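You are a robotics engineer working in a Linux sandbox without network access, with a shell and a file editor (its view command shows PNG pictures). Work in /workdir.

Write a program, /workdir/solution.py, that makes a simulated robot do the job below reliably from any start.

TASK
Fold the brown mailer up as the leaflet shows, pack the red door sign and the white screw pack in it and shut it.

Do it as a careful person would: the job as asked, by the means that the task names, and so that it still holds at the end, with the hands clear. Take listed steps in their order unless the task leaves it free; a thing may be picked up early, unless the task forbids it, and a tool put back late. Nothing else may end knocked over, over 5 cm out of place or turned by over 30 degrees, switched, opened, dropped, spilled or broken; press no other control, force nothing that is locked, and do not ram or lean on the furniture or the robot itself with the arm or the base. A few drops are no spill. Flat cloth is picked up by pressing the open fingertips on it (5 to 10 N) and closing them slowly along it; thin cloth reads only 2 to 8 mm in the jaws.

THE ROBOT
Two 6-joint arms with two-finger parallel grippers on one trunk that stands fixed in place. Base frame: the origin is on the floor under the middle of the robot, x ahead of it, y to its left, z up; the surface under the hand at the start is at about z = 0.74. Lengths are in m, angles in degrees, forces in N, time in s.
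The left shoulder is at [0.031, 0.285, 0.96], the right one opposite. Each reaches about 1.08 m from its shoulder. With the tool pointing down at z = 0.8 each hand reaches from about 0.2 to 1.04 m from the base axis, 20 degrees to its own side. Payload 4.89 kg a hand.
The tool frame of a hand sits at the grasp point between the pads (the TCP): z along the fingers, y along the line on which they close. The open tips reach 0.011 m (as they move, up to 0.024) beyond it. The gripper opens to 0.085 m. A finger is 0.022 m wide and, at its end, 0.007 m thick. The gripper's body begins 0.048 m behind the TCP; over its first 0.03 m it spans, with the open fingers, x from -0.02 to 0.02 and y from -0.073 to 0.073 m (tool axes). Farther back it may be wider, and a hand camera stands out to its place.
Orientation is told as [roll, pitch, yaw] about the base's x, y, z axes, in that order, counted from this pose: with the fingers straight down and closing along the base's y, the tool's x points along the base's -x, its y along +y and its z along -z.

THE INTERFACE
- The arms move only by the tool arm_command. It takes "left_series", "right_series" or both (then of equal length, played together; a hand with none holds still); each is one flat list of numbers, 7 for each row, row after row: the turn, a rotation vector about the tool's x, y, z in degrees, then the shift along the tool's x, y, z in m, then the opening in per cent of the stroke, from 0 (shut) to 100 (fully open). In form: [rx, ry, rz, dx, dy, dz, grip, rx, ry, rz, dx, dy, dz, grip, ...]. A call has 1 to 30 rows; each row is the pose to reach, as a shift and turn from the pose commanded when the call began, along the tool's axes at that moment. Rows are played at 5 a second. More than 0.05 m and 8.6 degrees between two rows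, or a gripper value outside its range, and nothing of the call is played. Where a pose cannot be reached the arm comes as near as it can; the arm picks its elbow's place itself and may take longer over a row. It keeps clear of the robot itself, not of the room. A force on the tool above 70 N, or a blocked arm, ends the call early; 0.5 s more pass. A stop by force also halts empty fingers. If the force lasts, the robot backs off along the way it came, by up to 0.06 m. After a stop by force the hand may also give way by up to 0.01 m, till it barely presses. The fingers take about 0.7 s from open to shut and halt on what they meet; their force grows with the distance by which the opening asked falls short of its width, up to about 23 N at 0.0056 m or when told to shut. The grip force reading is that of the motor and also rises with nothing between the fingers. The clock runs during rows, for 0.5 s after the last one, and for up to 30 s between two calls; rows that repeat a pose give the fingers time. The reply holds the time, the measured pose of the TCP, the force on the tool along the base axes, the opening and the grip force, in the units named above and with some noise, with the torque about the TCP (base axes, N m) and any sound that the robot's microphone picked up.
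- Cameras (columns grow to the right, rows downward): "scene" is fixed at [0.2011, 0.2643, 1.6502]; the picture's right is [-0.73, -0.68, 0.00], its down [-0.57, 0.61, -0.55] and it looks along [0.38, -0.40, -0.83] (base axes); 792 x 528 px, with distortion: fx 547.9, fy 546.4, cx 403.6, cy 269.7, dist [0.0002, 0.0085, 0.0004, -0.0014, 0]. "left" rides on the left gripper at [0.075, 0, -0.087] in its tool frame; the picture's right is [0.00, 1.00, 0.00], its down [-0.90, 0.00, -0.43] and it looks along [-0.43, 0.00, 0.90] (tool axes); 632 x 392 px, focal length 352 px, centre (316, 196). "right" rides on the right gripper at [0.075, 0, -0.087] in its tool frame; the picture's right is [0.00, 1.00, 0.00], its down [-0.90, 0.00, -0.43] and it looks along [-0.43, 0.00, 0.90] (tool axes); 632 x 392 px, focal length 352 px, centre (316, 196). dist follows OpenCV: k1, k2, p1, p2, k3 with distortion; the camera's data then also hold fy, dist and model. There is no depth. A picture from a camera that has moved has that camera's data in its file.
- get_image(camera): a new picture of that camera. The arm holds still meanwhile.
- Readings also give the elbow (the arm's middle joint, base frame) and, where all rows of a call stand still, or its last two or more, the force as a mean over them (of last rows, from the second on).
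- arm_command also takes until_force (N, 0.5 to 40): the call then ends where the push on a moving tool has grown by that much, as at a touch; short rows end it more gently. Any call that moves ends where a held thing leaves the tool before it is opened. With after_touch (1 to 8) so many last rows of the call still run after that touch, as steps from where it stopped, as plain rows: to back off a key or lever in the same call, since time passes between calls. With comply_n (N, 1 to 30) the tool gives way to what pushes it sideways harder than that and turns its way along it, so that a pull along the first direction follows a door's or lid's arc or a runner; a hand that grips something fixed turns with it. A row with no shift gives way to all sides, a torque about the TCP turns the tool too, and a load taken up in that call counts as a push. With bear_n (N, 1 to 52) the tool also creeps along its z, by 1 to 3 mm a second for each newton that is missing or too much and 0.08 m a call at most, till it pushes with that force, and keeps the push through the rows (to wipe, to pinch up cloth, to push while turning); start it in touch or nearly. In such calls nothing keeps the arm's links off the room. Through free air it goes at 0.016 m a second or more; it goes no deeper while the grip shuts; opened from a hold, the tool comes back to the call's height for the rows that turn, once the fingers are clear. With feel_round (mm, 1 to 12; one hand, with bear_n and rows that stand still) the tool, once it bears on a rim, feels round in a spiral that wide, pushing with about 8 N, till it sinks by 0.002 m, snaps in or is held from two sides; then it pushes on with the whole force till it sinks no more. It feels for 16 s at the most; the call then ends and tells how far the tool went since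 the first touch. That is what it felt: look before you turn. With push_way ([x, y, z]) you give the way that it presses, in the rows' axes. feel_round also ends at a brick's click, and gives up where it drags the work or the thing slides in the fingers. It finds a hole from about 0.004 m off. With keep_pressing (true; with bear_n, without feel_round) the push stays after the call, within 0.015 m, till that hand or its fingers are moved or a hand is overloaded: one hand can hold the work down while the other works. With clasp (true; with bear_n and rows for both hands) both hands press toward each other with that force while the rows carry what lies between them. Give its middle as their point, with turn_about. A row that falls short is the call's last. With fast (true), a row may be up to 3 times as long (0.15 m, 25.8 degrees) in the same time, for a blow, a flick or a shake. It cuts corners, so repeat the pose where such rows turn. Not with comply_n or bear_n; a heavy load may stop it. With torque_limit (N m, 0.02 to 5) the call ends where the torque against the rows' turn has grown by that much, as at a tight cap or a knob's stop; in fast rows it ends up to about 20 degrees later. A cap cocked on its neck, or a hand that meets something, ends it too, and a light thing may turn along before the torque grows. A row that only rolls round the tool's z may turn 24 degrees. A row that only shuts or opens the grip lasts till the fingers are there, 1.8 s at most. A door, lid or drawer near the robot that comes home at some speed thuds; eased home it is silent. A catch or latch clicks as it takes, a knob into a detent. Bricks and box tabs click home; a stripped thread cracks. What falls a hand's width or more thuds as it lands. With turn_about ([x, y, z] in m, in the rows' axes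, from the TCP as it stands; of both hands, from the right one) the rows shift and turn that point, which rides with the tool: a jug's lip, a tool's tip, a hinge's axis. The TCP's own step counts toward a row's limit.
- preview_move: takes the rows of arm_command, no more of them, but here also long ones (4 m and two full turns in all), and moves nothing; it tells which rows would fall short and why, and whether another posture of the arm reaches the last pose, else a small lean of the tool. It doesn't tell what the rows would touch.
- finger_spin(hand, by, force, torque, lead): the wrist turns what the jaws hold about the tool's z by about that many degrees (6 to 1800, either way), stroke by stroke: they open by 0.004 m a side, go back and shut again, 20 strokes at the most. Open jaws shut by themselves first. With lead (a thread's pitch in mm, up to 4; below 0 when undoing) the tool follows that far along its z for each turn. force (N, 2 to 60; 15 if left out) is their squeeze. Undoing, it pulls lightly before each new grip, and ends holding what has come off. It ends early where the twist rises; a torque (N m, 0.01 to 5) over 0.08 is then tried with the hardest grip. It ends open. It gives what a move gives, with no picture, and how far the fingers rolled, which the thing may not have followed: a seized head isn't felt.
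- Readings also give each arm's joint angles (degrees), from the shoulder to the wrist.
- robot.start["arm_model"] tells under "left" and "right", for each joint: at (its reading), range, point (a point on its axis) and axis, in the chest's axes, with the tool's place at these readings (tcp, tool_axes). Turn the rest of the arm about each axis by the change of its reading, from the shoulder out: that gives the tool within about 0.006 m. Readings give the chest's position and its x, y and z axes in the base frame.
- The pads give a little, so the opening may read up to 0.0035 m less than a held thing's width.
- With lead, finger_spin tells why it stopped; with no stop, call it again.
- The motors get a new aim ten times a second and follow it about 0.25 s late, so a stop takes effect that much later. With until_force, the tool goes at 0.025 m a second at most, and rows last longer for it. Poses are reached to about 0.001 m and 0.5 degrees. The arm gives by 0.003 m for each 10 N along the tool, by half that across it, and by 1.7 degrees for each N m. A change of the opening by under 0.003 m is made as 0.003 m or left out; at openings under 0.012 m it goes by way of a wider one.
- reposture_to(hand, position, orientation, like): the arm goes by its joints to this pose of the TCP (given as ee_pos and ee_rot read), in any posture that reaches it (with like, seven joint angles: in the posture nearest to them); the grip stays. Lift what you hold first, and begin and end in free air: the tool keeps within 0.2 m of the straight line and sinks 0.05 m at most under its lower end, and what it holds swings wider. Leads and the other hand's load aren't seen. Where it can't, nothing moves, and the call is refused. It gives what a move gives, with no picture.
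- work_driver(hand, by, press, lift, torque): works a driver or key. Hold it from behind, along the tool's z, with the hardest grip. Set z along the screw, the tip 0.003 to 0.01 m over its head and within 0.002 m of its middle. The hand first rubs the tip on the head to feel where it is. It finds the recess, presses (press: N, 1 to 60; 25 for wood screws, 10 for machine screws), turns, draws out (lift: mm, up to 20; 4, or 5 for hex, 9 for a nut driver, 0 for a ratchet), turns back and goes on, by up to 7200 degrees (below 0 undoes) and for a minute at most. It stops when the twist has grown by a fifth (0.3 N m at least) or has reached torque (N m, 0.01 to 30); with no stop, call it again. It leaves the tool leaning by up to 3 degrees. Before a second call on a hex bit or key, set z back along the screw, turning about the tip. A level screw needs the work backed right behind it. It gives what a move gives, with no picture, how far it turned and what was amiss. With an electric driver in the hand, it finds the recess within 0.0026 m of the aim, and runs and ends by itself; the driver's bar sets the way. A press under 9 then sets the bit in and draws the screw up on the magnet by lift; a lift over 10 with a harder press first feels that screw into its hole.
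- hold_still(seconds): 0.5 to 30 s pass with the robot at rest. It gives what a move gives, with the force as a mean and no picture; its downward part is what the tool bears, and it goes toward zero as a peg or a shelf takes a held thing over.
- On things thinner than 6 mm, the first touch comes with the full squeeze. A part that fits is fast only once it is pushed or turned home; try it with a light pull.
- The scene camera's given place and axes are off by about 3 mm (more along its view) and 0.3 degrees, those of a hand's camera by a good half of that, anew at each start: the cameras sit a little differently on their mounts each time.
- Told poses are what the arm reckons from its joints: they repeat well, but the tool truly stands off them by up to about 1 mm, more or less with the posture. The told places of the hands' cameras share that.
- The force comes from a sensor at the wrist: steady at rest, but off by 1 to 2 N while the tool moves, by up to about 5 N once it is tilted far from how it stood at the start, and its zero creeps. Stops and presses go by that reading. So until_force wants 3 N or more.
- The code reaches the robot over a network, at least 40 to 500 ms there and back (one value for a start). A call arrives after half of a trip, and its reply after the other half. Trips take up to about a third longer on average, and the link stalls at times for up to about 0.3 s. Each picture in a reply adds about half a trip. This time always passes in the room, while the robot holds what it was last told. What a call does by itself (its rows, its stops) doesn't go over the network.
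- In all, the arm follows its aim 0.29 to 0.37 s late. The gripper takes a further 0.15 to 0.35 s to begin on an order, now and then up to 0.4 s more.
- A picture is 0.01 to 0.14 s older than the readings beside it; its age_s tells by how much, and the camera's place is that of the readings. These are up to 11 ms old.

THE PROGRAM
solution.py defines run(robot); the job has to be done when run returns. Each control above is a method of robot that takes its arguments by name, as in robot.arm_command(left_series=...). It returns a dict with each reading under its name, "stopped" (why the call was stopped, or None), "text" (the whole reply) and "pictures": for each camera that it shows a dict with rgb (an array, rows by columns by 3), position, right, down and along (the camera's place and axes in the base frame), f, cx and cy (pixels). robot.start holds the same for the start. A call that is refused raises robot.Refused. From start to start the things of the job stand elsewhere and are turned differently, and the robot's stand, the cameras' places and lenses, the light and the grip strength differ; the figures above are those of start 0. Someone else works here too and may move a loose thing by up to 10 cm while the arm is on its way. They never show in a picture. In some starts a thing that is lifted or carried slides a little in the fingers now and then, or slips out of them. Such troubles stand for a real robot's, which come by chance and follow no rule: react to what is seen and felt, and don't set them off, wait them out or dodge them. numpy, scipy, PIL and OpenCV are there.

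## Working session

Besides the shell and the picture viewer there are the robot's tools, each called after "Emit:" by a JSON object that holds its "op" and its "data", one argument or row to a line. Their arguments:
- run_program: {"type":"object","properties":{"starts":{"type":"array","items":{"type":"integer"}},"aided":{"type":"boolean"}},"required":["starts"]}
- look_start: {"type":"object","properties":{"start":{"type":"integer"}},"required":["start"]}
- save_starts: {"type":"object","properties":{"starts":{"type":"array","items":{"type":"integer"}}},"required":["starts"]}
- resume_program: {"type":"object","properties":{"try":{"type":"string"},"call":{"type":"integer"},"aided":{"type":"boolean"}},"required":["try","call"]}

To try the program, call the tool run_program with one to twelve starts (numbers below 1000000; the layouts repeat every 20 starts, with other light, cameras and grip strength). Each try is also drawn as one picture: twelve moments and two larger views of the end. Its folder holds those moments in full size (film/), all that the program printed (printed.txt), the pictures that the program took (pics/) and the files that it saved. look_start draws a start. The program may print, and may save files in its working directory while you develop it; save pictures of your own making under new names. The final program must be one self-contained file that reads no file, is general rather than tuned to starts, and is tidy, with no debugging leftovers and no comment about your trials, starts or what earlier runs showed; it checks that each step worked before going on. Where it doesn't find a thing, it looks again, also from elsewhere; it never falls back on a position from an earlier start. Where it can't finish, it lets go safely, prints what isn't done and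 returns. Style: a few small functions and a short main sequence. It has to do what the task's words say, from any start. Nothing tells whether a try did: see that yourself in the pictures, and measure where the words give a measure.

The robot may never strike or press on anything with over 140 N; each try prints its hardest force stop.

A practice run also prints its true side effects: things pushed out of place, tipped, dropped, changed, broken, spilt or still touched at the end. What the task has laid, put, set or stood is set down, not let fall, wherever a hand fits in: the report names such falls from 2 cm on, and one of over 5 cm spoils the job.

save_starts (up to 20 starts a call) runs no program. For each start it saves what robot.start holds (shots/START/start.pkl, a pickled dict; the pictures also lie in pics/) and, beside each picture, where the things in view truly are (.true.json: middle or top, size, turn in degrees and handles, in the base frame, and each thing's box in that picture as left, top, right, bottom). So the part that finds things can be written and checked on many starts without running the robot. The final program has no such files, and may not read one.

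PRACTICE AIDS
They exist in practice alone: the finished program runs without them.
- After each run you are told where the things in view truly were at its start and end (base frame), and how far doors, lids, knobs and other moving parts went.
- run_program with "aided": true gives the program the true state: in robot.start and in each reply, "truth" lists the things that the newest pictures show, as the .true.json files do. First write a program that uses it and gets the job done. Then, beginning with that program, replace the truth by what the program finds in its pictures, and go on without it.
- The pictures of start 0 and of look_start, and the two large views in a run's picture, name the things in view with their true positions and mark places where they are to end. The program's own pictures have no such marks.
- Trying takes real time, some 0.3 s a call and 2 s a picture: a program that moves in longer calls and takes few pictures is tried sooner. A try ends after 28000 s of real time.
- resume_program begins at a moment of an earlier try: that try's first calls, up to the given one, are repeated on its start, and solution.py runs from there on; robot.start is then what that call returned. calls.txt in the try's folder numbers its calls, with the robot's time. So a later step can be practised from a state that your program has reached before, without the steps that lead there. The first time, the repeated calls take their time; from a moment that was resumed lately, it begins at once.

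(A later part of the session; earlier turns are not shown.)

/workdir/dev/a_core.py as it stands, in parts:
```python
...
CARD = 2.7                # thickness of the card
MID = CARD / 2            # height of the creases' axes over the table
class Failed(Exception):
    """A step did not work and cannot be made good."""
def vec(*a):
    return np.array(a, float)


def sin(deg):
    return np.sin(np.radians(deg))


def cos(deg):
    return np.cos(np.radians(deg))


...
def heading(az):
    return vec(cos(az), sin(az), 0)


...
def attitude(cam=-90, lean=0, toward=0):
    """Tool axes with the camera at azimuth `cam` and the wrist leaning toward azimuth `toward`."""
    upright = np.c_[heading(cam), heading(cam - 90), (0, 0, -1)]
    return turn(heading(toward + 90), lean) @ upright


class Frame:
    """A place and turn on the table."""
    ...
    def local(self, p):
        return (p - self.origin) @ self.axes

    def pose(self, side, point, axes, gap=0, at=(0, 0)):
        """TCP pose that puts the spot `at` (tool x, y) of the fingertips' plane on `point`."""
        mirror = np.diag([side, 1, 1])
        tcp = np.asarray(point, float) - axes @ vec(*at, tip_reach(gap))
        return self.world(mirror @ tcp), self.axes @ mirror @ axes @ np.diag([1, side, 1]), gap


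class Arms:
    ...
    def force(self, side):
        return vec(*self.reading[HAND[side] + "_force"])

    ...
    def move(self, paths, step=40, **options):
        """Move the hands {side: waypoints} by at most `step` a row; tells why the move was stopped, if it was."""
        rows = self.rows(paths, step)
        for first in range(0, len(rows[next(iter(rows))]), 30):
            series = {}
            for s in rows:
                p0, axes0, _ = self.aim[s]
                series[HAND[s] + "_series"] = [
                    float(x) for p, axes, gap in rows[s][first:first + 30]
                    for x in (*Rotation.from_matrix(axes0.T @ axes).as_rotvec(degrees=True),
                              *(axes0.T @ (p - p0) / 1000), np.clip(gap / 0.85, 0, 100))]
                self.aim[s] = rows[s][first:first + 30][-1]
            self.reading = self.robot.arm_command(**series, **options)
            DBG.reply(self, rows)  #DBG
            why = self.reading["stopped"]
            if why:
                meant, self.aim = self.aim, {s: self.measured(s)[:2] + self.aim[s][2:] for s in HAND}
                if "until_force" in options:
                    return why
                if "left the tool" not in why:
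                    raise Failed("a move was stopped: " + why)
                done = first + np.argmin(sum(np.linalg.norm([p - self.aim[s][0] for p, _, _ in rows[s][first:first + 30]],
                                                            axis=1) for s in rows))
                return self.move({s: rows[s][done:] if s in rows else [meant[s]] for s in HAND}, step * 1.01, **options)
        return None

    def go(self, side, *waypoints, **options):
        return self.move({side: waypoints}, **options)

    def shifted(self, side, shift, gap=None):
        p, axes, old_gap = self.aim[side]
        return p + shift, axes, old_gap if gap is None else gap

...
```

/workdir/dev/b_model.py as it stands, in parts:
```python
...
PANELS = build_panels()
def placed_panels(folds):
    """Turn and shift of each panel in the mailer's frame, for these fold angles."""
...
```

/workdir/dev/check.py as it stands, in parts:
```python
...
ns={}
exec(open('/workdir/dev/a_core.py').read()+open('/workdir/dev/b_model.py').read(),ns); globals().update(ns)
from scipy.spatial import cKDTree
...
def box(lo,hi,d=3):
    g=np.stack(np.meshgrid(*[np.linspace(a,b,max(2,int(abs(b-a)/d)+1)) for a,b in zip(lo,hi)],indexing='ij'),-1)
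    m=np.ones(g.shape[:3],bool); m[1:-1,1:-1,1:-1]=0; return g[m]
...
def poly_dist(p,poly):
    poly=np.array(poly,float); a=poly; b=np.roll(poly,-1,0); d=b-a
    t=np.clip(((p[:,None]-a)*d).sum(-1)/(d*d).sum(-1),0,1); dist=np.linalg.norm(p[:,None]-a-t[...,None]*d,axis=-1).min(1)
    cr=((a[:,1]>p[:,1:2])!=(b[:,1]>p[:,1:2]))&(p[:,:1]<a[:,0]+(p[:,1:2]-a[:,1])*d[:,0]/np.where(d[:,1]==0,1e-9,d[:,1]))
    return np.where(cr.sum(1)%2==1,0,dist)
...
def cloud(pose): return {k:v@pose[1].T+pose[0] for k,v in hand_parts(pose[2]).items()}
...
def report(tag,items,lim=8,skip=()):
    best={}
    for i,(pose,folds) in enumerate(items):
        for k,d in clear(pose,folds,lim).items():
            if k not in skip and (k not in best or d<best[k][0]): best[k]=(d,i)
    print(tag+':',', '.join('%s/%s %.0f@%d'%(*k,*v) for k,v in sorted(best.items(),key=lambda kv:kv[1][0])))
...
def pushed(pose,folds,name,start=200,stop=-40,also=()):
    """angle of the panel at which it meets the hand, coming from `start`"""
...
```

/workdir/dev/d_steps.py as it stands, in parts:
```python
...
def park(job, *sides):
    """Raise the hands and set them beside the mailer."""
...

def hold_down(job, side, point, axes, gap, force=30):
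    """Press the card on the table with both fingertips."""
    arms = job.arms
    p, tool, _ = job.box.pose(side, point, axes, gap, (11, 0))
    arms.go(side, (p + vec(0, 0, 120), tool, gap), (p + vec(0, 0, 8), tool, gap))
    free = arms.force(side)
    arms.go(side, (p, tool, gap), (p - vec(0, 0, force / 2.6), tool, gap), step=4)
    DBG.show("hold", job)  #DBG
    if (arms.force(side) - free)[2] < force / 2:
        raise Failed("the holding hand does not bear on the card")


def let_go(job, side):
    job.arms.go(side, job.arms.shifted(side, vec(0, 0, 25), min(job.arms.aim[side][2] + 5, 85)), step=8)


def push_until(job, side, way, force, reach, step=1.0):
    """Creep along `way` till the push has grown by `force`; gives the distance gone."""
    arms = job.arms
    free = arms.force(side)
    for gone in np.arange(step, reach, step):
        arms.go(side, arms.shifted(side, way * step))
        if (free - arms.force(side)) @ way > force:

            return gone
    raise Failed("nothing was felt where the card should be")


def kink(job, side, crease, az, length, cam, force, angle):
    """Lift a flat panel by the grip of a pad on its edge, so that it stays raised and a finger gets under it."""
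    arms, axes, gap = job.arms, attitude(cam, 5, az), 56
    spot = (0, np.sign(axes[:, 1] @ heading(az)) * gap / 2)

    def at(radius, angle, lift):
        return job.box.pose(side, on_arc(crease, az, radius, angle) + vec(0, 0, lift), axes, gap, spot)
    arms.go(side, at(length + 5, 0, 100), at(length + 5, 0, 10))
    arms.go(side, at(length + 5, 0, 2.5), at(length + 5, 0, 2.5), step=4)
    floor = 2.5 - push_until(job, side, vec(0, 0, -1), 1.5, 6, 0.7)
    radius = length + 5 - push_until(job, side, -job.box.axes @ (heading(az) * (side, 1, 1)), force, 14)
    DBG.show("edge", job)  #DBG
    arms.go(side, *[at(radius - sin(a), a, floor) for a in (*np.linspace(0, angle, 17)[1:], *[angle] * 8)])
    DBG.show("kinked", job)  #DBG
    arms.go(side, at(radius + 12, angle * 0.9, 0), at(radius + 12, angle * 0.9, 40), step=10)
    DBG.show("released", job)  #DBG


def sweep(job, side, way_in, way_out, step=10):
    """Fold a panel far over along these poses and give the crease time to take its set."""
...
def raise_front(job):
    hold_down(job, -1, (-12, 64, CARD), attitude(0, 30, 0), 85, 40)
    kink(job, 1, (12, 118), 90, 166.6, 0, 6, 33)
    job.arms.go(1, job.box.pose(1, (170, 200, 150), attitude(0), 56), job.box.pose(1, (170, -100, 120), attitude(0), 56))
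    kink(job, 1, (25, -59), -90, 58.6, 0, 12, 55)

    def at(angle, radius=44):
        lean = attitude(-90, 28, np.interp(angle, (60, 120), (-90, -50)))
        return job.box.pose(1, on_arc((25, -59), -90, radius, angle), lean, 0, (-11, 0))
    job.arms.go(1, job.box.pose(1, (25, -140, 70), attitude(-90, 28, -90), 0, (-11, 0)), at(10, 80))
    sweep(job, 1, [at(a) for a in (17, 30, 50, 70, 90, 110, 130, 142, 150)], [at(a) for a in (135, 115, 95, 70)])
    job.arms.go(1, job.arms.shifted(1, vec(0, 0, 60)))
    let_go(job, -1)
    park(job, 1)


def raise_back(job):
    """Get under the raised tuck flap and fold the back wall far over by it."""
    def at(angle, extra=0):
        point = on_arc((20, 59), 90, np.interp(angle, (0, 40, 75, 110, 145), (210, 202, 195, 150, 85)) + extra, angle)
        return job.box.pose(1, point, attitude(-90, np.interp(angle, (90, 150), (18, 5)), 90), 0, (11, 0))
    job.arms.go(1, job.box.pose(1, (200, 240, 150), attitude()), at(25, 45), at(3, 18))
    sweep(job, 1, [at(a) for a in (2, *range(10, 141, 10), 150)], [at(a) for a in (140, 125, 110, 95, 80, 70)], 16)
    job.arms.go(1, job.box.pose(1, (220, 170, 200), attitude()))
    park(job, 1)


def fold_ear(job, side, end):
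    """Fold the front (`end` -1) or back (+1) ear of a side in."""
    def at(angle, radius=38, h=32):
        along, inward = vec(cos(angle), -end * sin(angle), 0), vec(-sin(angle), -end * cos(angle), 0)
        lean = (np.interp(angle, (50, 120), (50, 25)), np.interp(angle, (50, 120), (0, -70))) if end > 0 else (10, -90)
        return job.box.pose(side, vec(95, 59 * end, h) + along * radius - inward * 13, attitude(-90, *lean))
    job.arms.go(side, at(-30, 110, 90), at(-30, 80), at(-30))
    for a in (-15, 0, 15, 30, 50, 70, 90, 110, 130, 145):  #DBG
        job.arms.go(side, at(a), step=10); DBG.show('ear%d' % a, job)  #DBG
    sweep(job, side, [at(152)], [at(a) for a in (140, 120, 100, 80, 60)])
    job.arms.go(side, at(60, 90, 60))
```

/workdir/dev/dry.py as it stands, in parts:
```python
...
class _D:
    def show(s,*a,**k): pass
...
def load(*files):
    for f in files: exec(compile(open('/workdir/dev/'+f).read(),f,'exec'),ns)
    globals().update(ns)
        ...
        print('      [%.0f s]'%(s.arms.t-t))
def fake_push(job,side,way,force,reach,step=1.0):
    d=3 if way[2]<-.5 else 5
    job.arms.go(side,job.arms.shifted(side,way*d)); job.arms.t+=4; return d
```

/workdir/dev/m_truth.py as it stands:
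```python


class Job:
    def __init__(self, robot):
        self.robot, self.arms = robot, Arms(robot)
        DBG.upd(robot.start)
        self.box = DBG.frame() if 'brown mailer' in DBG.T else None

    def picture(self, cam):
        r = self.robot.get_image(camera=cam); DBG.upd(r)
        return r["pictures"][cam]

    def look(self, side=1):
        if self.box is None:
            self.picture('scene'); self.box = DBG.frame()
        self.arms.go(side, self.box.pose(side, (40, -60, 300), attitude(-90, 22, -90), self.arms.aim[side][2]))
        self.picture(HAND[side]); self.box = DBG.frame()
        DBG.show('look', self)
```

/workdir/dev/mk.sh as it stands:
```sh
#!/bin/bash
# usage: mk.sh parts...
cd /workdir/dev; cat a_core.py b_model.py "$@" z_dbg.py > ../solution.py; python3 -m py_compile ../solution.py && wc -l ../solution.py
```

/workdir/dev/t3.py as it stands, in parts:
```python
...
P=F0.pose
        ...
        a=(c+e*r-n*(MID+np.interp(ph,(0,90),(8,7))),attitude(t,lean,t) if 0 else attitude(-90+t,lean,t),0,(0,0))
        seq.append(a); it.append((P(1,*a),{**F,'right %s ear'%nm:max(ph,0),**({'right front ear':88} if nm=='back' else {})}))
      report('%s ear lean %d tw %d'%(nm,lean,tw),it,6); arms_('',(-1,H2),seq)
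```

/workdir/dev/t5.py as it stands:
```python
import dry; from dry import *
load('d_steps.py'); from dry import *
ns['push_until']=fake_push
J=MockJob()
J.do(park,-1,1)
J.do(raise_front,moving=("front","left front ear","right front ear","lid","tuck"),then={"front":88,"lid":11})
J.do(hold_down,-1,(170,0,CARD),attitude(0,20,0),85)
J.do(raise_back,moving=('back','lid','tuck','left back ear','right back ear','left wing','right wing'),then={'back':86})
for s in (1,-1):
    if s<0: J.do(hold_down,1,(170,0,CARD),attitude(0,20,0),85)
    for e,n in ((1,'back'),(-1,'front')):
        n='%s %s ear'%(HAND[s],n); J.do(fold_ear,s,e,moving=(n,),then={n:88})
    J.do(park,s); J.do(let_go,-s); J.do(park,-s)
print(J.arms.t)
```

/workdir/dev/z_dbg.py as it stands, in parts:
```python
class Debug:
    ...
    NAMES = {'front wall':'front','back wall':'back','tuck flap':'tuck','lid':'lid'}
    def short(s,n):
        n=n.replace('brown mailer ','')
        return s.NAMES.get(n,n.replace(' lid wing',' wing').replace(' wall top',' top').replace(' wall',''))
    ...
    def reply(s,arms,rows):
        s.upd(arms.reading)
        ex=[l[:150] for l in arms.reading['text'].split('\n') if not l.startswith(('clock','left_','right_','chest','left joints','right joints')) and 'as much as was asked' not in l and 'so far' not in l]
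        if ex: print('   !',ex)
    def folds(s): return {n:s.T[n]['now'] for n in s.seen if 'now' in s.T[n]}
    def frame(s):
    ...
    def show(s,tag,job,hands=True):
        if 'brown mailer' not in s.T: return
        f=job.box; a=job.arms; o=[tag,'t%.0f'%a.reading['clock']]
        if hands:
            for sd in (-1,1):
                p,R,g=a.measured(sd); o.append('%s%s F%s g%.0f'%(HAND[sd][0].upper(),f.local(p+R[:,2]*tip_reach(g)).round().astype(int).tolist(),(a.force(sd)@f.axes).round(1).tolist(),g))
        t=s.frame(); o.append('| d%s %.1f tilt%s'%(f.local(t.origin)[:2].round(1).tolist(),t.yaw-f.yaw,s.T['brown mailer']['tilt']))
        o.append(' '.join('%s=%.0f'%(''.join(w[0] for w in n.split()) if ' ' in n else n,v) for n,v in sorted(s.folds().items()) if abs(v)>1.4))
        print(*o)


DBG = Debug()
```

View /workdir/runs/019_start3/film.png

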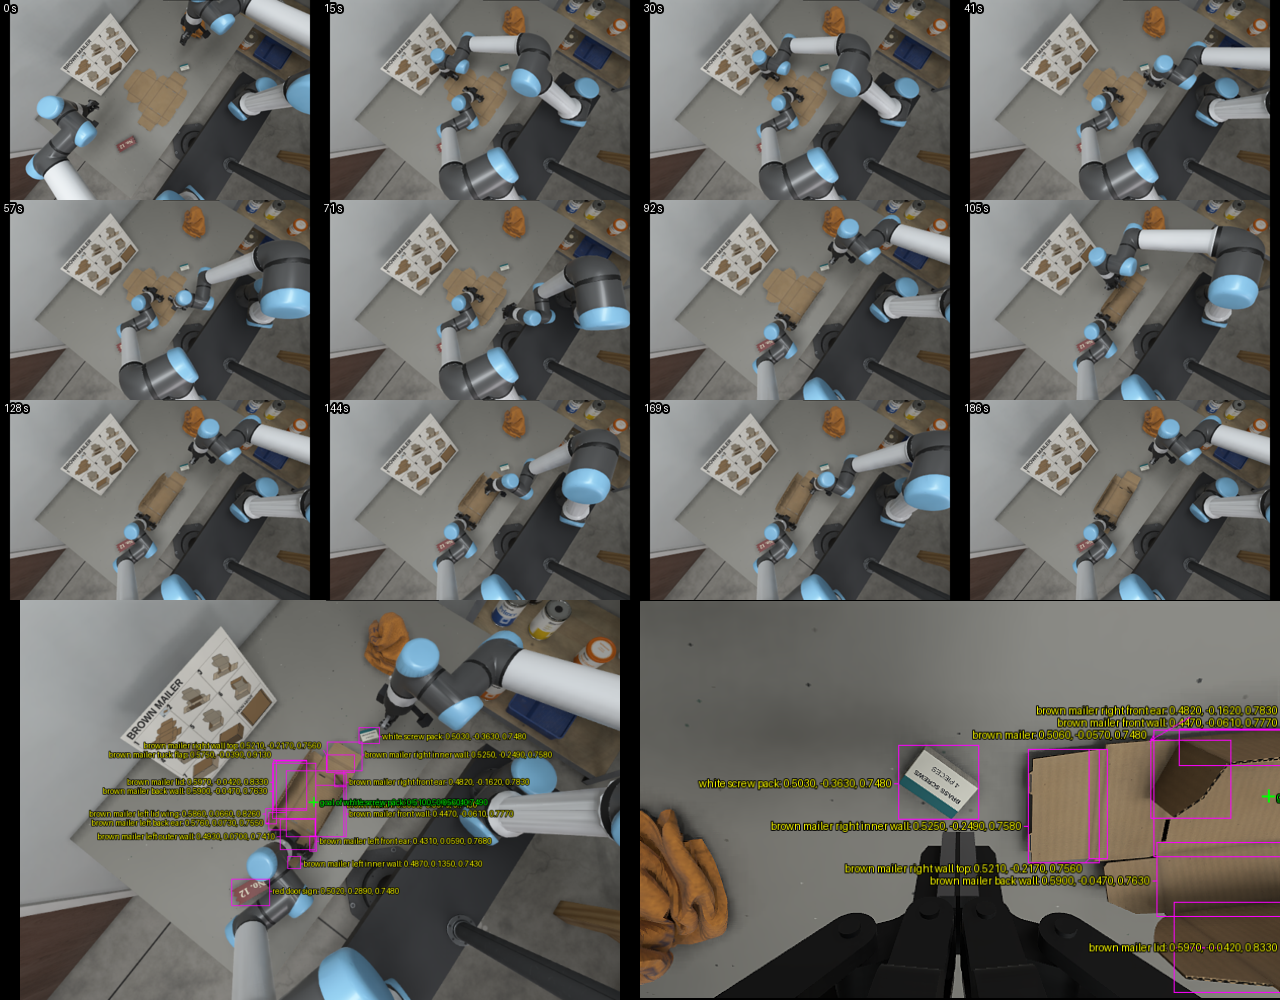

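```bash
cd /workdir/dev; python3 - <<'EOF'
s=open('z_dbg.py').read()
s=s.replace("        print(*o)","        s.log(*o)").replace("if ex: print('   !',ex)","if ex: s.log('   !',ex)")
s=s.replace("    def short(s,n):","    def log(s,*a):\n        with open('log.txt','a') as f: print(*a,file=f)\n    def short(s,n):")
s=s.replace("""o.append('| d%s %.1f tilt%s'%(f.local(t.origin)[:2].round(1).tolist(),t.yaw-f.yaw,s.T['brown mailer']['tilt']))""","""o.append('| d%s %.1f%s'%(f.local(t.origin)[:2].round(1).tolist(),t.yaw-f.yaw,' TILT%s'%s.T['brown mailer']['tilt'] if s.T['brown mailer']['tilt'] else ''))""")
s=s.replace("""        s.log(*o)""","""        s.log(' '.join(o).replace(', ',','))""")
open('z_dbg.py','w').write(s)
s=open('a_core.py').read()
s=s.replace('''            why = self.reading["stopped"]
''','''            why = self.reading["stopped"]
            if "out of reach" in self.reading["text"]:
                why = "a place is out of reach"
''').replace('''                if "until_force" in options:
                    return why''','''                if "until_force" in options and self.reading["stopped"]:
                    return why''')
open('a_core.py','w').write(s)
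s=open('d_steps.py').read()
a=s.index("def push_until"); b=s.index("def kink(")
s=s[:a]+'''def push_until(job, side, way, force, reach, step):
    """Creep along `way` till the push has grown to `force`; gives the distance gone."""
    arms, gone, push = job.arms, 0, 0
    free = arms.force(side)
    while push < 0.85 * force:
        stride = step if push < 2 else np.clip((force - push) / 3.5, 0.5, 3)
        gone += stride
        if gone > reach:
            raise Failed("nothing was felt where the card should be")
        arms.go(side, arms.shifted(side, way * stride))
        push = (free - arms.force(side)) @ way
    return gone


'''+s[b:]
s=s.replace('''    arms.go(side, at(length + 5, 0, 100), at(length + 5, 0, 10))
    arms.go(side, at(length + 5, 0, 2.5), at(length + 5, 0, 2.5), step=4)
    floor = 2.5 - push_until(job, side, vec(0, 0, -1), 1.5, 6, 0.7)
    radius = length + 5 - push_until(job, side, -job.box.axes @ (heading(az) * (side, 1, 1)), force, 14)''','''    arms.go(side, *[at(length + 4, 0, lift) for lift in (100, 20, 8, 3, 1.5, 1.5)])
    floor = 1.5 - push_until(job, side, vec(0, 0, -1), 1.8, 5, 0.8)
    radius = length + 4 - push_until(job, side, -job.box.axes @ (heading(az) * (side, 1, 1)), force, 14, 2)''')
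s=s.replace('''    hold_down(job, -1, (-12, 64, CARD), attitude(0, 30, 0), 85, 40)
    kink(job, 1, (12, 118), 90, 166.6, 0, 6, 33)
    job.arms.go(1, job.box.pose(1, (170, 200, 150), attitude(0), 56), job.box.pose(1, (170, -100, 120), attitude(0), 56))
''','''    hold_down(job, -1, (10, 122, CARD), attitude(-15, 33, -15), 85, 40)
    kink(job, 1, (0, 232.4), 90, 52.2, 0, 12, 58)
    job.arms.go(1, job.box.pose(1, (170, 200, 150), attitude(0), 56), job.box.pose(1, (170, -100, 120), attitude(0), 56))
    let_go(job, -1)
    hold_down(job, -1, (-12, 64, CARD), attitude(0, 30, 0), 85, 40, 30)
''')
s=s.replace("def hold_down(job, side, point, axes, gap, force=30):","def hold_down(job, side, point, axes, gap, force=30, over=120):").replace("(p + vec(0, 0, 120), tool, gap)","(p + vec(0, 0, over), tool, gap)")
s=s.replace('''np.interp(angle, (0, 40, 75, 110, 145), (210, 202, 195, 150, 85))''','''np.interp(angle, (65, 100, 135), (209, 140, 80))''')
s=s.replace('''at(25, 45), at(3, 18))
    sweep(job, 1, [at(a) for a in (2, *range(10, 141, 10), 150)]''','''at(14, 28), at(3, 18))
    for a in (1, 5, 10, 15, 20, 30, 45, 60, 75, 90, 105, 120, 135):  #DBG
        job.arms.go(1, at(a), step=16); DBG.show('back%d' % a, job)  #DBG
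    sweep(job, 1, [at(a) for a in (140, 149)]''')
a=s.index("def fold_ear")
s=s[:a]+'''def ear_pose(end, angle, radius=40, h=9):
    along, inward = vec(cos(angle), -end * sin(angle), 0), vec(-sin(angle), -end * cos(angle), 0)
    knots = (0, 45, 90, 155)
    lean, toward = ((50, 48, 42, 30), (0, 0, 0, -45)) if end > 0 else ((25, 35, 40, 28), (-45, -25, 0, 30))
    axes = attitude(-90, np.interp(angle, knots, lean), np.interp(angle, knots, toward))
    return vec(95, 59 * end, h) + along * radius - inward * np.interp(angle, knots, (12, 11, 6, 11)), axes


def fold_ear(job, side, end):
    """Fold the front (`end` -1) or back (+1) ear of a side in. It is pushed low down, or the wall would give way."""
    def at(*where):
        return job.box.pose(side, *ear_pose(end, *where))
    job.arms.go(side, at(-30, 110, 90), at(-30, 75, 30), at(-25))
    for a in (0, 20, 40, 60, 80, 100, 120, 140):  #DBG
        job.arms.go(side, at(a), step=10); DBG.show('ear%d' % a, job)  #DBG
    sweep(job, side, [at(152)], [at(a) for a in (140, 120, 100, 80, 60)])
    job.arms.go(side, at(60, 70, 50))
'''
open('d_steps.py','w').write(s)
EOF
cat > t4.py <<'EOF'
from t3 import *
F={'tuck':27}
for w in (80,88):
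  for nm,sv in (('back',1),('front',-1)):
    F['back']=F['front']=w; N='right %s ear'%nm; F2={**F,**({'right back ear':88} if sv<0 else {})}
    phs=[-25,0,20,40,60,80,100,120,140,152]; seq=[P(1,*ear_pose(sv,p)) for p in phs]
    got=[pushed(a,F2,N,min(p+30,178)) for a,p in zip(seq,phs)]
    hs=[]
    for a,g in zip(seq,got):
        C=np.concatenate(list(cloud(a).values())); R,t=placed_panels({**F2,N:g or 0})[N]; q=(C-t)@R; m=(np.abs(q[:,2]-MID)<MID+.4)&(poly_dist(q[:,:2],PANELS[N][3])<.6); hs.append(int(C[m,2].min()) if m.any() else None)
    print(nm,w,got,hs); report('  ',[(a,{**F2,N:(g or 0)+1}) for a,g in zip(seq,got)],6)
EOF
python3 t4.py; sed -i 's/"lid":11/"tuck":28/; s/MockJob()/MockJob(515,-80)/' t5.py; sed -i 's/def fake_push(job,side,way,force,reach,step=1.0)/def fake_push(job,side,way,force,reach,step)/; s/d=3 if way\[2\]<-.5 else 5/d=2 if way[2]<-.5 else 4/' dry.py; python3 t5.py | grep -v '^ *\[' | grep '^ '
```

```text
back 80 [-10, 5, 24, 42, 62, 81, 102, 120, 139, 150] [35, 17, 15, 15, 22, 22, 22, 17, 13, 14]
  : right back ear/holder 0@5, right back ear/pad 0@9, table/holder 3@0, right back ear/link 3@0, table/pad 4@9
front 80 [-20, 3, 24, 42, 63, 82, 102, 121, 140, 151] [12, 12, 17, 17, 22, 21, 21, 16, 12, 12]
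  : right front ear/holder 0@6, right front ear/pad 0@9, table/pad 4@2, right front ear/link 5@0, table/holder 5@5
back 88 [-16, 1, 22, 41, 60, 81, 102, 122, 141, 152] [16, 5, 11, 11, 11, 22, 22, 22, 13, 14]
  : right back ear/holder 0@6, right back ear/pad 0@9, table/holder 3@0, right back ear/link 4@0, table/pad 4@9
front 88 [-22, 0, 21, 40, 61, 82, 103, 123, 142, 153] [12, 11, 13, 13, 22, 22, 22, 22, 12, 12]
  : right front ear/pad 0@3, right front ear/holder 0@4, right back ear/link 2@7, right wing/backbox 4@8, table/pad 4@2, table/holder 5@5, right front ear/link 6@0
   fold_ear:120<do:54 ELBOWr 3@5/9
   fold_ear:122<do:54 r:right back ear/link 3@1/2
   fold_ear:122<do:54 r:right back ear/link 5@0/2
   sweep:73<fold_ear:123 r:right back ear/link 3@1/7
   fold_ear:122<do:54 l:left back ear/link 3@1/2
   fold_ear:122<do:54 l:left back ear/link 5@0/2
   sweep:73<fold_ear:123 l:left back ear/link 3@1/7
```

```bash
cd /workdir/dev; sed -i 's/at(-30, 110, 90), at(-30, 75, 30), at(-25))/at(-15, 100, 90), at(-25, 72, 30), at(-25))/' d_steps.py; python3 - <<'EOF'
import pickle
m=pickle.load(open('/workdir/shots/0/start.pkl','rb'))['arm_model']['right']; print(m['range'])
EOF
sed -i 's/MockJob(515,-80)/MockJob(*map(float,sys.argv[1:]))/' t5.py; python3 t5.py 380 0 | grep -v '^ *\[' | grep '^ ' | grep -v 'ear/link'
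cat > r1.py <<'EOF'


def run(robot):
    job = Job(robot)
    park(job, -1, 1)
    job.look()
    raise_front(job)
    job.box = DBG.frame()
    hold_down(job, -1, (180, 0, CARD), attitude(0, 20, 0), 85, 38)
    raise_back(job)
    job.look()
    for side in (1, -1):
        if side < 0:
            hold_down(job, 1, (180, 0, CARD), attitude(0, 20, 0), 85, 38)
        park(job, side)
        job.box = DBG.frame()
        fold_ear(job, side, 1)
        fold_ear(job, side, -1)
        park(job, side)
        let_go(job, -side)
    park(job, 1)
    job.look()
EOF
./mk.sh d_steps.py m_truth.py r1.py
```

```text
[[-170.0, 170.0], [-95.0, 112.0], [0.0, 0.0], [2.0, 164.0], [-66.0, 273.0], [-170.0, 170.0], [-175.0, 175.0]]
   fold_ear:120<do:54 ELBOWr -6@5/8
   fold_ear:122<do:54 ELBOWr 1@0/2
   fold_ear:122<do:54 ELBOWr -0@1/2
   fold_ear:122<do:54 ELBOWr -0@0/2
   fold_ear:122<do:54 ELBOWr 2@0/2
   fold_ear:122<do:54 ELBOWr 6@0/2
   fold_ear:124<do:54 ELBOWr 4@0/2
   fold_ear:120<do:54 ELBOWl -6@5/8
   fold_ear:122<do:54 ELBOWl 1@0/2
   fold_ear:122<do:54 ELBOWl -0@1/2
   fold_ear:122<do:54 ELBOWl -0@0/2
   fold_ear:122<do:54 ELBOWl 2@0/2
   fold_ear:122<do:54 ELBOWl 6@0/2
   fold_ear:124<do:54 ELBOWl 4@0/2
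397 ../solution.py
```

Emit:
{"op": "run_program", "data": {
  "starts": [3],
  "aided": true
}}

```text
start 3: the program crashed; ended at 155 s after 74 calls; force stops 0; side effects: mailer left inner is still touched; picture: runs/020_start3/film.png
truly, at the start (base frame, m): brown mailer middle [0.486, -0.084, 0.741], turned -88.0 degrees; red door sign middle [0.502, 0.289, 0.748], turned 66.0 degrees; brown mailer inside top [0.49, -0.084, 0.743], turned -88.0 degrees; white screw pack middle [0.503, -0.363, 0.748], turned -127.0 degrees; brown mailer right inner wall middle [0.491, -0.278, 0.741], turned to 0.0 degrees (shut 90.0, open 0.0); brown mailer right wall top middle [0.491, -0.245, 0.741], turned to 0.0 degrees (shut 90.0, open 0.0); brown mailer left lid wing middle [0.66, 0.029, 0.741], turned to 0.0 degrees (shut 90.0, open 0.0); brown mailer right outer wall middle [0.49, -0.212, 0.741], turned to -0.0 degrees (shut 90.0, open 0.0); brown mailer right back ear middle [0.577, -0.203, 0.741], turned to 0.0 degrees (shut 90.0, open 0.0); brown mailer left back ear middle [0.57, 0.039, 0.741], turned to 0.0 degrees (shut 90.0, open 0.0); brown mailer left inner wall middle [0.481, 0.109, 0.741], turned to 0.0 degrees (shut 90.0, open 0.0); brown mailer right front ear middle [0.402, -0.208, 0.741], turned to -0.0 degrees (shut 90.0, open 0.0); brown mailer right lid wing middle [0.666, -0.188, 0.741], turned to 0.0 degrees (shut 90.0, open 0.0); brown mailer left wall top middle [0.482, 0.076, 0.741], turned to 0.0 degrees (shut 90.0, open 0.0); brown mailer left outer wall middle [0.483, 0.044, 0.741], turned to -0.0 degrees (shut 90.0, open 0.0); orange t-shirt middle [0.647, -0.69, 0.775], its own corners (two of the hem, then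 the upper outer ends) [[0.567, -0.685, 0.742], [0.642, -0.667, 0.741], [0.664, -0.788, 0.741], [0.587, -0.617, 0.743]], the middle of its top edge [0.739, -0.742, 0.742], 17% lying open
truly, at the end (base frame, m): brown mailer middle [0.488, -0.085, 0.742], turned -88.0 degrees; red door sign middle [0.502, 0.289, 0.748], turned 66.0 degrees; brown mailer inside top [0.492, -0.085, 0.743], turned -88.0 degrees; white screw pack middle [0.503, -0.363, 0.748], turned -127.0 degrees; brown mailer left wall top middle [0.483, 0.076, 0.741], turned to -1.1 degrees (shut 90.0, open 0.0); brown mailer left inner wall middle [0.482, 0.108, 0.741], turned to 1.3 degrees (shut 90.0, open 0.0); brown mailer left outer wall middle [0.484, 0.043, 0.742], turned to -0.0 degrees (shut 90.0, open 0.0); brown mailer left front ear middle [0.417, 0.034, 0.769], turned to -8.0 degrees (shut 90.0, open 0.0); brown mailer right front ear middle [0.424, -0.208, 0.769], turned to -8.0 degrees (shut 90.0, open 0.0); brown mailer left back ear middle [0.571, 0.039, 0.748], turned to 0.1 degrees (shut 90.0, open 0.0); brown mailer right inner wall middle [0.494, -0.278, 0.742], turned to -0.0 degrees (shut 90.0, open 0.0); brown mailer right wall top middle [0.493, -0.246, 0.742], turned to -0.0 degrees (shut 90.0, open 0.0); brown mailer right outer wall middle [0.492, -0.213, 0.742], turned to 0.0 degrees (shut 90.0, open 0.0); brown mailer left lid wing middle [0.599, 0.027, 0.815], turned to -1.3 degrees (shut 90.0, open 0.0); brown mailer front wall middle [0.424, -0.087, 0.77], turned to 80.5 degrees (shut 90.0, open 0.0); brown mailer back wall middle [0.576, -0.082, 0.749], turned to 14.2 degrees (shut 90.0, open 0.0)
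truly, parts that move: brown mailer right inner wall turns from 90 (shut) to 0 (open) degrees: 0 at the start, 0 to 0 on the way, -0 at the end; brown mailer right wall top turns from 90 (shut) to 0 (open) degrees: 0 at the start, 0 to 0 on the way, -0 at the end; brown mailer left lid wing turns from 90 (shut) to 0 (open) degrees: 0 at the start, -2.8 to 0.2 on the way, -1.3 at the end; brown mailer right outer wall turns from 90 (shut) to 0 (open) degrees: -0 at the start, -0 to 0.1 on the way, 0 at the end; brown mailer right back ear turns from 90 (shut) to 0 (open) degrees: 0 at the start, -1 to 0.1 on the way, -1 at the end; brown mailer left back ear turns from 90 (shut) to 0 (open) degrees: 0 at the start, 0 to 0.1 on the way, 0.1 at the end; brown mailer left inner wall turns from 90 (shut) to 0 (open) degrees: 0 at the start, 0 to 1.6 on the way, 1.3 at the end; brown mailer right front ear turns from 90 (shut) to 0 (open) degrees: -0 at the start, -21.2 to -0 on the way, -8 at the end
Traceback (most recent call last):
  File "solution.py", line 346, in run
    fold_ear(job, side, -1)
    ~~~~~~~~^^^^^^^^^^^^^^^
  File "solution.py", line 306, in fold_ear
    job.arms.go(side, at(-15, 100, 90), at(-25, 72, 30), at(-25))
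    ~~~~~~~~~~~^^^^^^^^^^^^^^^^^^^^^^^^^^^^^^^^^^^^^^^^^^^^^^^^^^
  File "solution.py", line 136, in go
    return self.move({side: waypoints}, **options)
           ~~~~~~~~~^^^^^^^^^^^^^^^^^^^^^^^^^^^^^^
  File "solution.py", line 129, in move
    raise Failed("a move was stopped: " + why)
<run_path>.Failed: a move was stopped: a place is out of reach
```

```bash
cd /workdir; d=$(ls -d runs/* | tail -1); cat $d/log.txt | sed -E 's/L\[[^]]*\] F\[[^]]*\] g85 //' | cut -c1-140 | head -52
```

```text
look t5 R[40,-60,300] F[0.5,1.6,-0.3] g85 | d[0.0,0.0] 0.0 
hold t10 R[40,-61,301] F[0.3,1.9,-0.1] g85 | d[0.1,0.1] 0.0 
edge t22 R[0,257,2] F[-1.4,10.2,1.3] g56 | d[0.1,0.1] 0.0 
kinked t28 R[0,234,46] F[0.0,7.9,4.3] g56 | d[0.1,0.1] 0.0 tuck=55
released t30 R[0,243,92] F[-0.2,0.0,0.6] g55 | d[0.1,0.1] 0.0 tuck=26
hold t40 R[171,-100,120] F[-0.7,0.5,0.4] g55 | d[0.2,0.1] 0.0 
edge t51 R[25,-88,3] F[-1.1,-9.7,3.7] g56 | d[0.2,0.7] 0.0 
kinked t56 R[25,-66,47] F[2.1,-9.4,5.3] g56 | d[0.6,1.8] 0.3 front=50
released t58 R[25,-75,94] F[0.4,0.1,-0.5] g55 | d[0.6,1.8] 0.3 front=23
swept t66 R[24,-34,25] F[-2.3,-7.9,9.9] g0 | d[0.6,1.8] 0.3 front=142 lfe=-13 rfe=-13
released t75 R[25,-84,38] F[0.6,2.6,-0.4] g0 | d[0.6,1.8] 0.3 front=84 lfe=-8 rfe=-8
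hold t85 R[260,-43,200] F[-0.3,0.4,0.4] g0 | d[0.1,0.0] -0.0 front=84 lfe=-8 rfe=-8
back1 t90 R[20,279,3] F[-0.4,3.9,3.7] g0 | d[0.1,0.0] -0.0 front=84 lfe=-8 tuck=35
back5 t92 R[20,278,16] F[-1.3,1.4,0.8] g0 | d[0.2,0.1] 0.0 back=2 front=84 lfe=-8 lid=2 tuck=32
back10 t93 R[20,276,34] F[-1.2,0.6,0.4] g0 | d[0.2,0.1] -0.0 back=4 front=84 lfe=-8 lid=4 tuck=33
back15 t95 R[20,272,51] F[-0.4,0.3,0.4] g0 | d[0.2,0.1] -0.0 back=7 front=84 lfe=-8 lid=6 tuck=33
back20 t96 R[20,266,69] F[-1.2,0.6,0.0] g0 | d[0.2,0.1] -0.0 TILT1 back=10 front=84 lfe=-8 lid=8 tuck=33
back30 t97 R[20,251,101] F[-1.0,0.4,0.2] g0 | d[0.2,0.0] -0.1 TILT1 back=14 front=84 lfe=-8 li=2 lid=12 tuck=34
back45 t99 R[20,218,145] F[-1.3,0.7,-0.3] g0 | d[0.2,0.0] -0.1 TILT1 back=28 front=84 lfe=-8 li=2 lid=13 tuck=37
back60 t100 R[21,175,179] F[-1.0,0.6,-0.1] g0 | d[0.2,0.1] -0.0 TILT1 back=43 front=84 lfe=-8 lid=13 tuck=36
back75 t102 R[21,120,182] F[-0.4,1.8,4.5] g0 | d[0.2,0.1] -0.0 back=48 front=84 lfe=-8 lid=28 tuck=48
back90 t104 R[21,70,158] F[-1.6,-0.2,3.5] g0 | d[0.2,0.1] -0.0 back=30 front=84 lfe=-8 lid=73 tuck=42
back105 t105 R[20,36,127] F[-1.2,-0.2,2.6] g0 | d[0.2,0.1] -0.0 back=24 front=84 lfe=-8 lid=100 tuck=36
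back120 t107 R[21,18,92] F[-0.2,-0.1,2.7] g0 | d[0.2,0.1] -0.0 back=23 front=84 lfe=-8 lid=122 tuck=28
back135 t108 R[20,13,58] F[-0.2,-0.8,2.8] g0 | d[0.1,0.0] -0.0 back=31 front=84 lfe=-8 lid=135 tuck=27
swept t109 R[20,3,45] F[-1.4,0.9,4.7] g0 | d[0.1,0.0] -0.0 back=43 front=81 lfe=-8 lw=-2 lid=136 rw=-2 tuck=27
released t119 R[21,139,184] F[-0.4,-0.9,1.0] g0 | d[0.2,0.1] -0.0 back=21 front=80 lfe=-8 lid=82 tuck=26
look t126 R[40,-61,301] F[0.8,1.7,-0.2] g0 | d[0.0,0.0] 0.0 back=21 front=80 lfe=-8 lid=82 rfe=-8 tuck=26
ear0 t132 R[136,71,10] F[-2.1,1.2,2.8] g0 | d[-0.1,-0.0] -0.0 lfe=-8 rfe=-8
ear20 t134 R[137,56,9] F[-0.9,0.8,0.6] g0 | d[-0.1,-0.0] -0.0 lfe=-8 rfe=-8
ear40 t135 R[133,42,9] F[-1.4,0.8,0.8] g0 | d[-0.1,-0.0] -0.0 lfe=-8 rfe=-8
ear60 t136 R[123,29,9] F[-1.3,1.1,0.2] g0 | d[-0.1,-0.0] -0.0 lfe=-8 rfe=-8
ear80 t137 R[110,21,9] F[-1.2,0.9,1.1] g0 | d[-0.1,-0.0] -0.0 lfe=-8 rfe=-8
ear100 t139 R[95,18,9] F[-0.2,1.2,0.5] g0 | d[-0.1,-0.0] -0.0 back=14 lfe=-8 rfe=-8
ear120 t140 R[83,20,9] F[-0.4,0.9,-0.3] g0 | d[-0.1,-0.0] -0.0 back=14 lfe=-8 rfe=-8
ear140 t141 R[71,25,9] F[-0.3,1.1,0.0] g0 | d[-0.1,-0.0] -0.0 back=14 lfe=-8 rfe=-8
swept t142 R[65,30,9] F[0.3,1.8,-0.5] g0 | d[-0.1,-0.0] -0.0 back=14 front=80 lfe=-8 rfe=-8
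released t151 R[123,29,9] F[-1.0,0.6,0.4] g0 | d[-0.1,-0.0] -0.0 lfe=-8 rfe=-8
   ! ["right hand out of reach, approached as far as the arm can: row 7 (row 7: the arm would meet the robot's body; short by 0.033 m and 0.
```

```bash
cd /workdir/dev; cat > r2.py <<'EOF'


def run(robot):
    import json, re
    job = Job(robot); arms = job.arms
    W = Frame(0, 0, 740, -90)
    arms.go(-1, W.pose(-1, (450, 450, 300), attitude(), 85))
    out = []
    for cam, lean, tw in ((-90, 0, 0), (0, 0, 0), (-90, 28, -90), (-90, 28, -45), (-90, 15, -90), (-90, 30, 0), (-90, 48, 0), (0, 30, 0), (-90, 25, 30), (-90, 45, -90)):
        for y in (-80, 0, 80, 160, 240, 320):
            for h in (10, 100):
                xs = list(range(560, 190, -15))
                rows = [W.pose(1, (y, x, h), attitude(cam, lean, tw), 85) for x in xs]
                p0, a0, _ = arms.aim[1]
                ser = [float(v) for p, ax, g in rows for v in (*Rotation.from_matrix(a0.T @ ax).as_rotvec(degrees=True), *(a0.T @ (p - p0) / 1000), 100)]
                r = robot.preview_move(right_series=ser)
                out.append((cam, lean, tw, y, h, r['text']))
    json.dump(out, open('prev.json', 'w'))
EOF
./mk.sh d_steps.py m_truth.py r2.py
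```

```text
393 ../solution.py
```

Emit:
{"op": "run_program", "data": {
  "starts": [3],
  "aided": true
}}

```text
start 3: the program ran to its end; ended at 28 s after 121 calls; force stops 0; side effects: none; picture: runs/021_start3/film.png
truly, at the start (base frame, m): brown mailer middle [0.486, -0.084, 0.741], turned -88.0 degrees; red door sign middle [0.502, 0.289, 0.748], turned 66.0 degrees; brown mailer inside top [0.49, -0.084, 0.743], turned -88.0 degrees; white screw pack middle [0.503, -0.363, 0.748], turned -127.0 degrees; brown mailer right inner wall middle [0.491, -0.278, 0.741], turned to 0.0 degrees (shut 90.0, open 0.0); brown mailer right wall top middle [0.491, -0.245, 0.741], turned to 0.0 degrees (shut 90.0, open 0.0); brown mailer left lid wing middle [0.66, 0.029, 0.741], turned to 0.0 degrees (shut 90.0, open 0.0); brown mailer right outer wall middle [0.49, -0.212, 0.741], turned to -0.0 degrees (shut 90.0, open 0.0); brown mailer right back ear middle [0.577, -0.203, 0.741], turned to 0.0 degrees (shut 90.0, open 0.0); brown mailer left back ear middle [0.57, 0.039, 0.741], turned to 0.0 degrees (shut 90.0, open 0.0); brown mailer left inner wall middle [0.481, 0.109, 0.741], turned to 0.0 degrees (shut 90.0, open 0.0); brown mailer right front ear middle [0.402, -0.208, 0.741], turned to -0.0 degrees (shut 90.0, open 0.0); brown mailer right lid wing middle [0.666, -0.188, 0.741], turned to 0.0 degrees (shut 90.0, open 0.0); brown mailer left wall top middle [0.482, 0.076, 0.741], turned to 0.0 degrees (shut 90.0, open 0.0); brown mailer left outer wall middle [0.483, 0.044, 0.741], turned to -0.0 degrees (shut 90.0, open 0.0); orange t-shirt middle [0.647, -0.69, 0.775], its own corners (two of the hem, then the upper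 outer ends) [[0.567, -0.685, 0.742], [0.642, -0.667, 0.741], [0.664, -0.788, 0.741], [0.587, -0.617, 0.743]], the middle of its top edge [0.739, -0.742, 0.742], 17% lying open
truly, at the end (base frame, m): brown mailer middle [0.486, -0.084, 0.741], turned -88.0 degrees; red door sign middle [0.502, 0.289, 0.748], turned 66.0 degrees; brown mailer inside top [0.49, -0.084, 0.743], turned -88.0 degrees; white screw pack middle [0.503, -0.363, 0.748], turned -127.0 degrees; brown mailer right inner wall middle [0.491, -0.278, 0.741], turned to 0.0 degrees (shut 90.0, open 0.0); brown mailer right wall top middle [0.491, -0.245, 0.741], turned to 0.0 degrees (shut 90.0, open 0.0); brown mailer right outer wall middle [0.49, -0.212, 0.741], turned to -0.0 degrees (shut 90.0, open 0.0); brown mailer right back ear middle [0.577, -0.203, 0.741], turned to 0.0 degrees (shut 90.0, open 0.0); brown mailer right front ear middle [0.402, -0.208, 0.741], turned to -0.0 degrees (shut 90.0, open 0.0); brown mailer right lid wing middle [0.666, -0.188, 0.741], turned to 0.0 degrees (shut 90.0, open 0.0); orange t-shirt middle [0.647, -0.69, 0.775], its own corners (two of the hem, then the upper outer ends) [[0.567, -0.685, 0.742], [0.642, -0.667, 0.741], [0.664, -0.788, 0.741], [0.587, -0.617, 0.743]], the middle of its top edge [0.739, -0.742, 0.742], 17% lying open; brown mailer back wall middle [0.575, -0.082, 0.741], turned to -0.0 degrees (shut 90.0, open 0.0); brown mailer lid middle [0.662, -0.08, 0.741], turned to -0.0 degrees (shut 90.0, open 0.0)
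truly, parts that move: brown mailer right inner wall turns from 90 (shut) to 0 (open) degrees: 0 at the start, 0 to 0 on the way, 0 at the end; brown mailer right wall top turns from 90 (shut) to 0 (open) degrees: 0 at the start, 0 to 0 on the way, 0 at the end; brown mailer left lid wing turns from 90 (shut) to 0 (open) degrees: 0 at the start, 0 to 0 on the way, 0 at the end; brown mailer right outer wall turns from 90 (shut) to 0 (open) degrees: -0 at the start, -0 to -0 on the way, -0 at the end; brown mailer right back ear turns from 90 (shut) to 0 (open) degrees: 0 at the start, 0 to 0 on the way, 0 at the end; brown mailer left back ear turns from 90 (shut) to 0 (open) degrees: 0 at the start, 0 to 0 on the way, 0 at the end; brown mailer left inner wall turns from 90 (shut) to 0 (open) degrees: 0 at the start, 0 to 0 on the way, 0 at the end; brown mailer right front ear turns from 90 (shut) to 0 (open) degrees: -0 at the start, -0 to -0 on the way, -0 at the end
```

```bash
cd /workdir; d=$(ls -d runs/* | tail -1); python3 -c "
import json
o=json.load(open('$d/prev.json'))
for i in (2,30,41): print(o[i])
"
```

```text
[-90, 0, 0, 0, 10, 'every row is in reach']
[-90, 28, -90, 160, 10, "right hand would fall short: row 19, 20, 21, 22, 23, 24, 25 (row 19: the arm would meet the robot's body; short by 0.004 m and 0.0 degrees; no clear posture reaches the last pose from here; it does with the tool turned by [-9.0, 11.0, -5.0] degrees about the base axes)"]
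[-90, 28, -45, 80, 100, "right hand would fall short: row 25 (row 25: the arm would meet the robot's body; short by 0.016 m and 0.0 degrees; no clear posture reaches the last pose from here; it does with the tool turned by [-14.0, 1.0, -5.0] degrees about the base axes)"]
```

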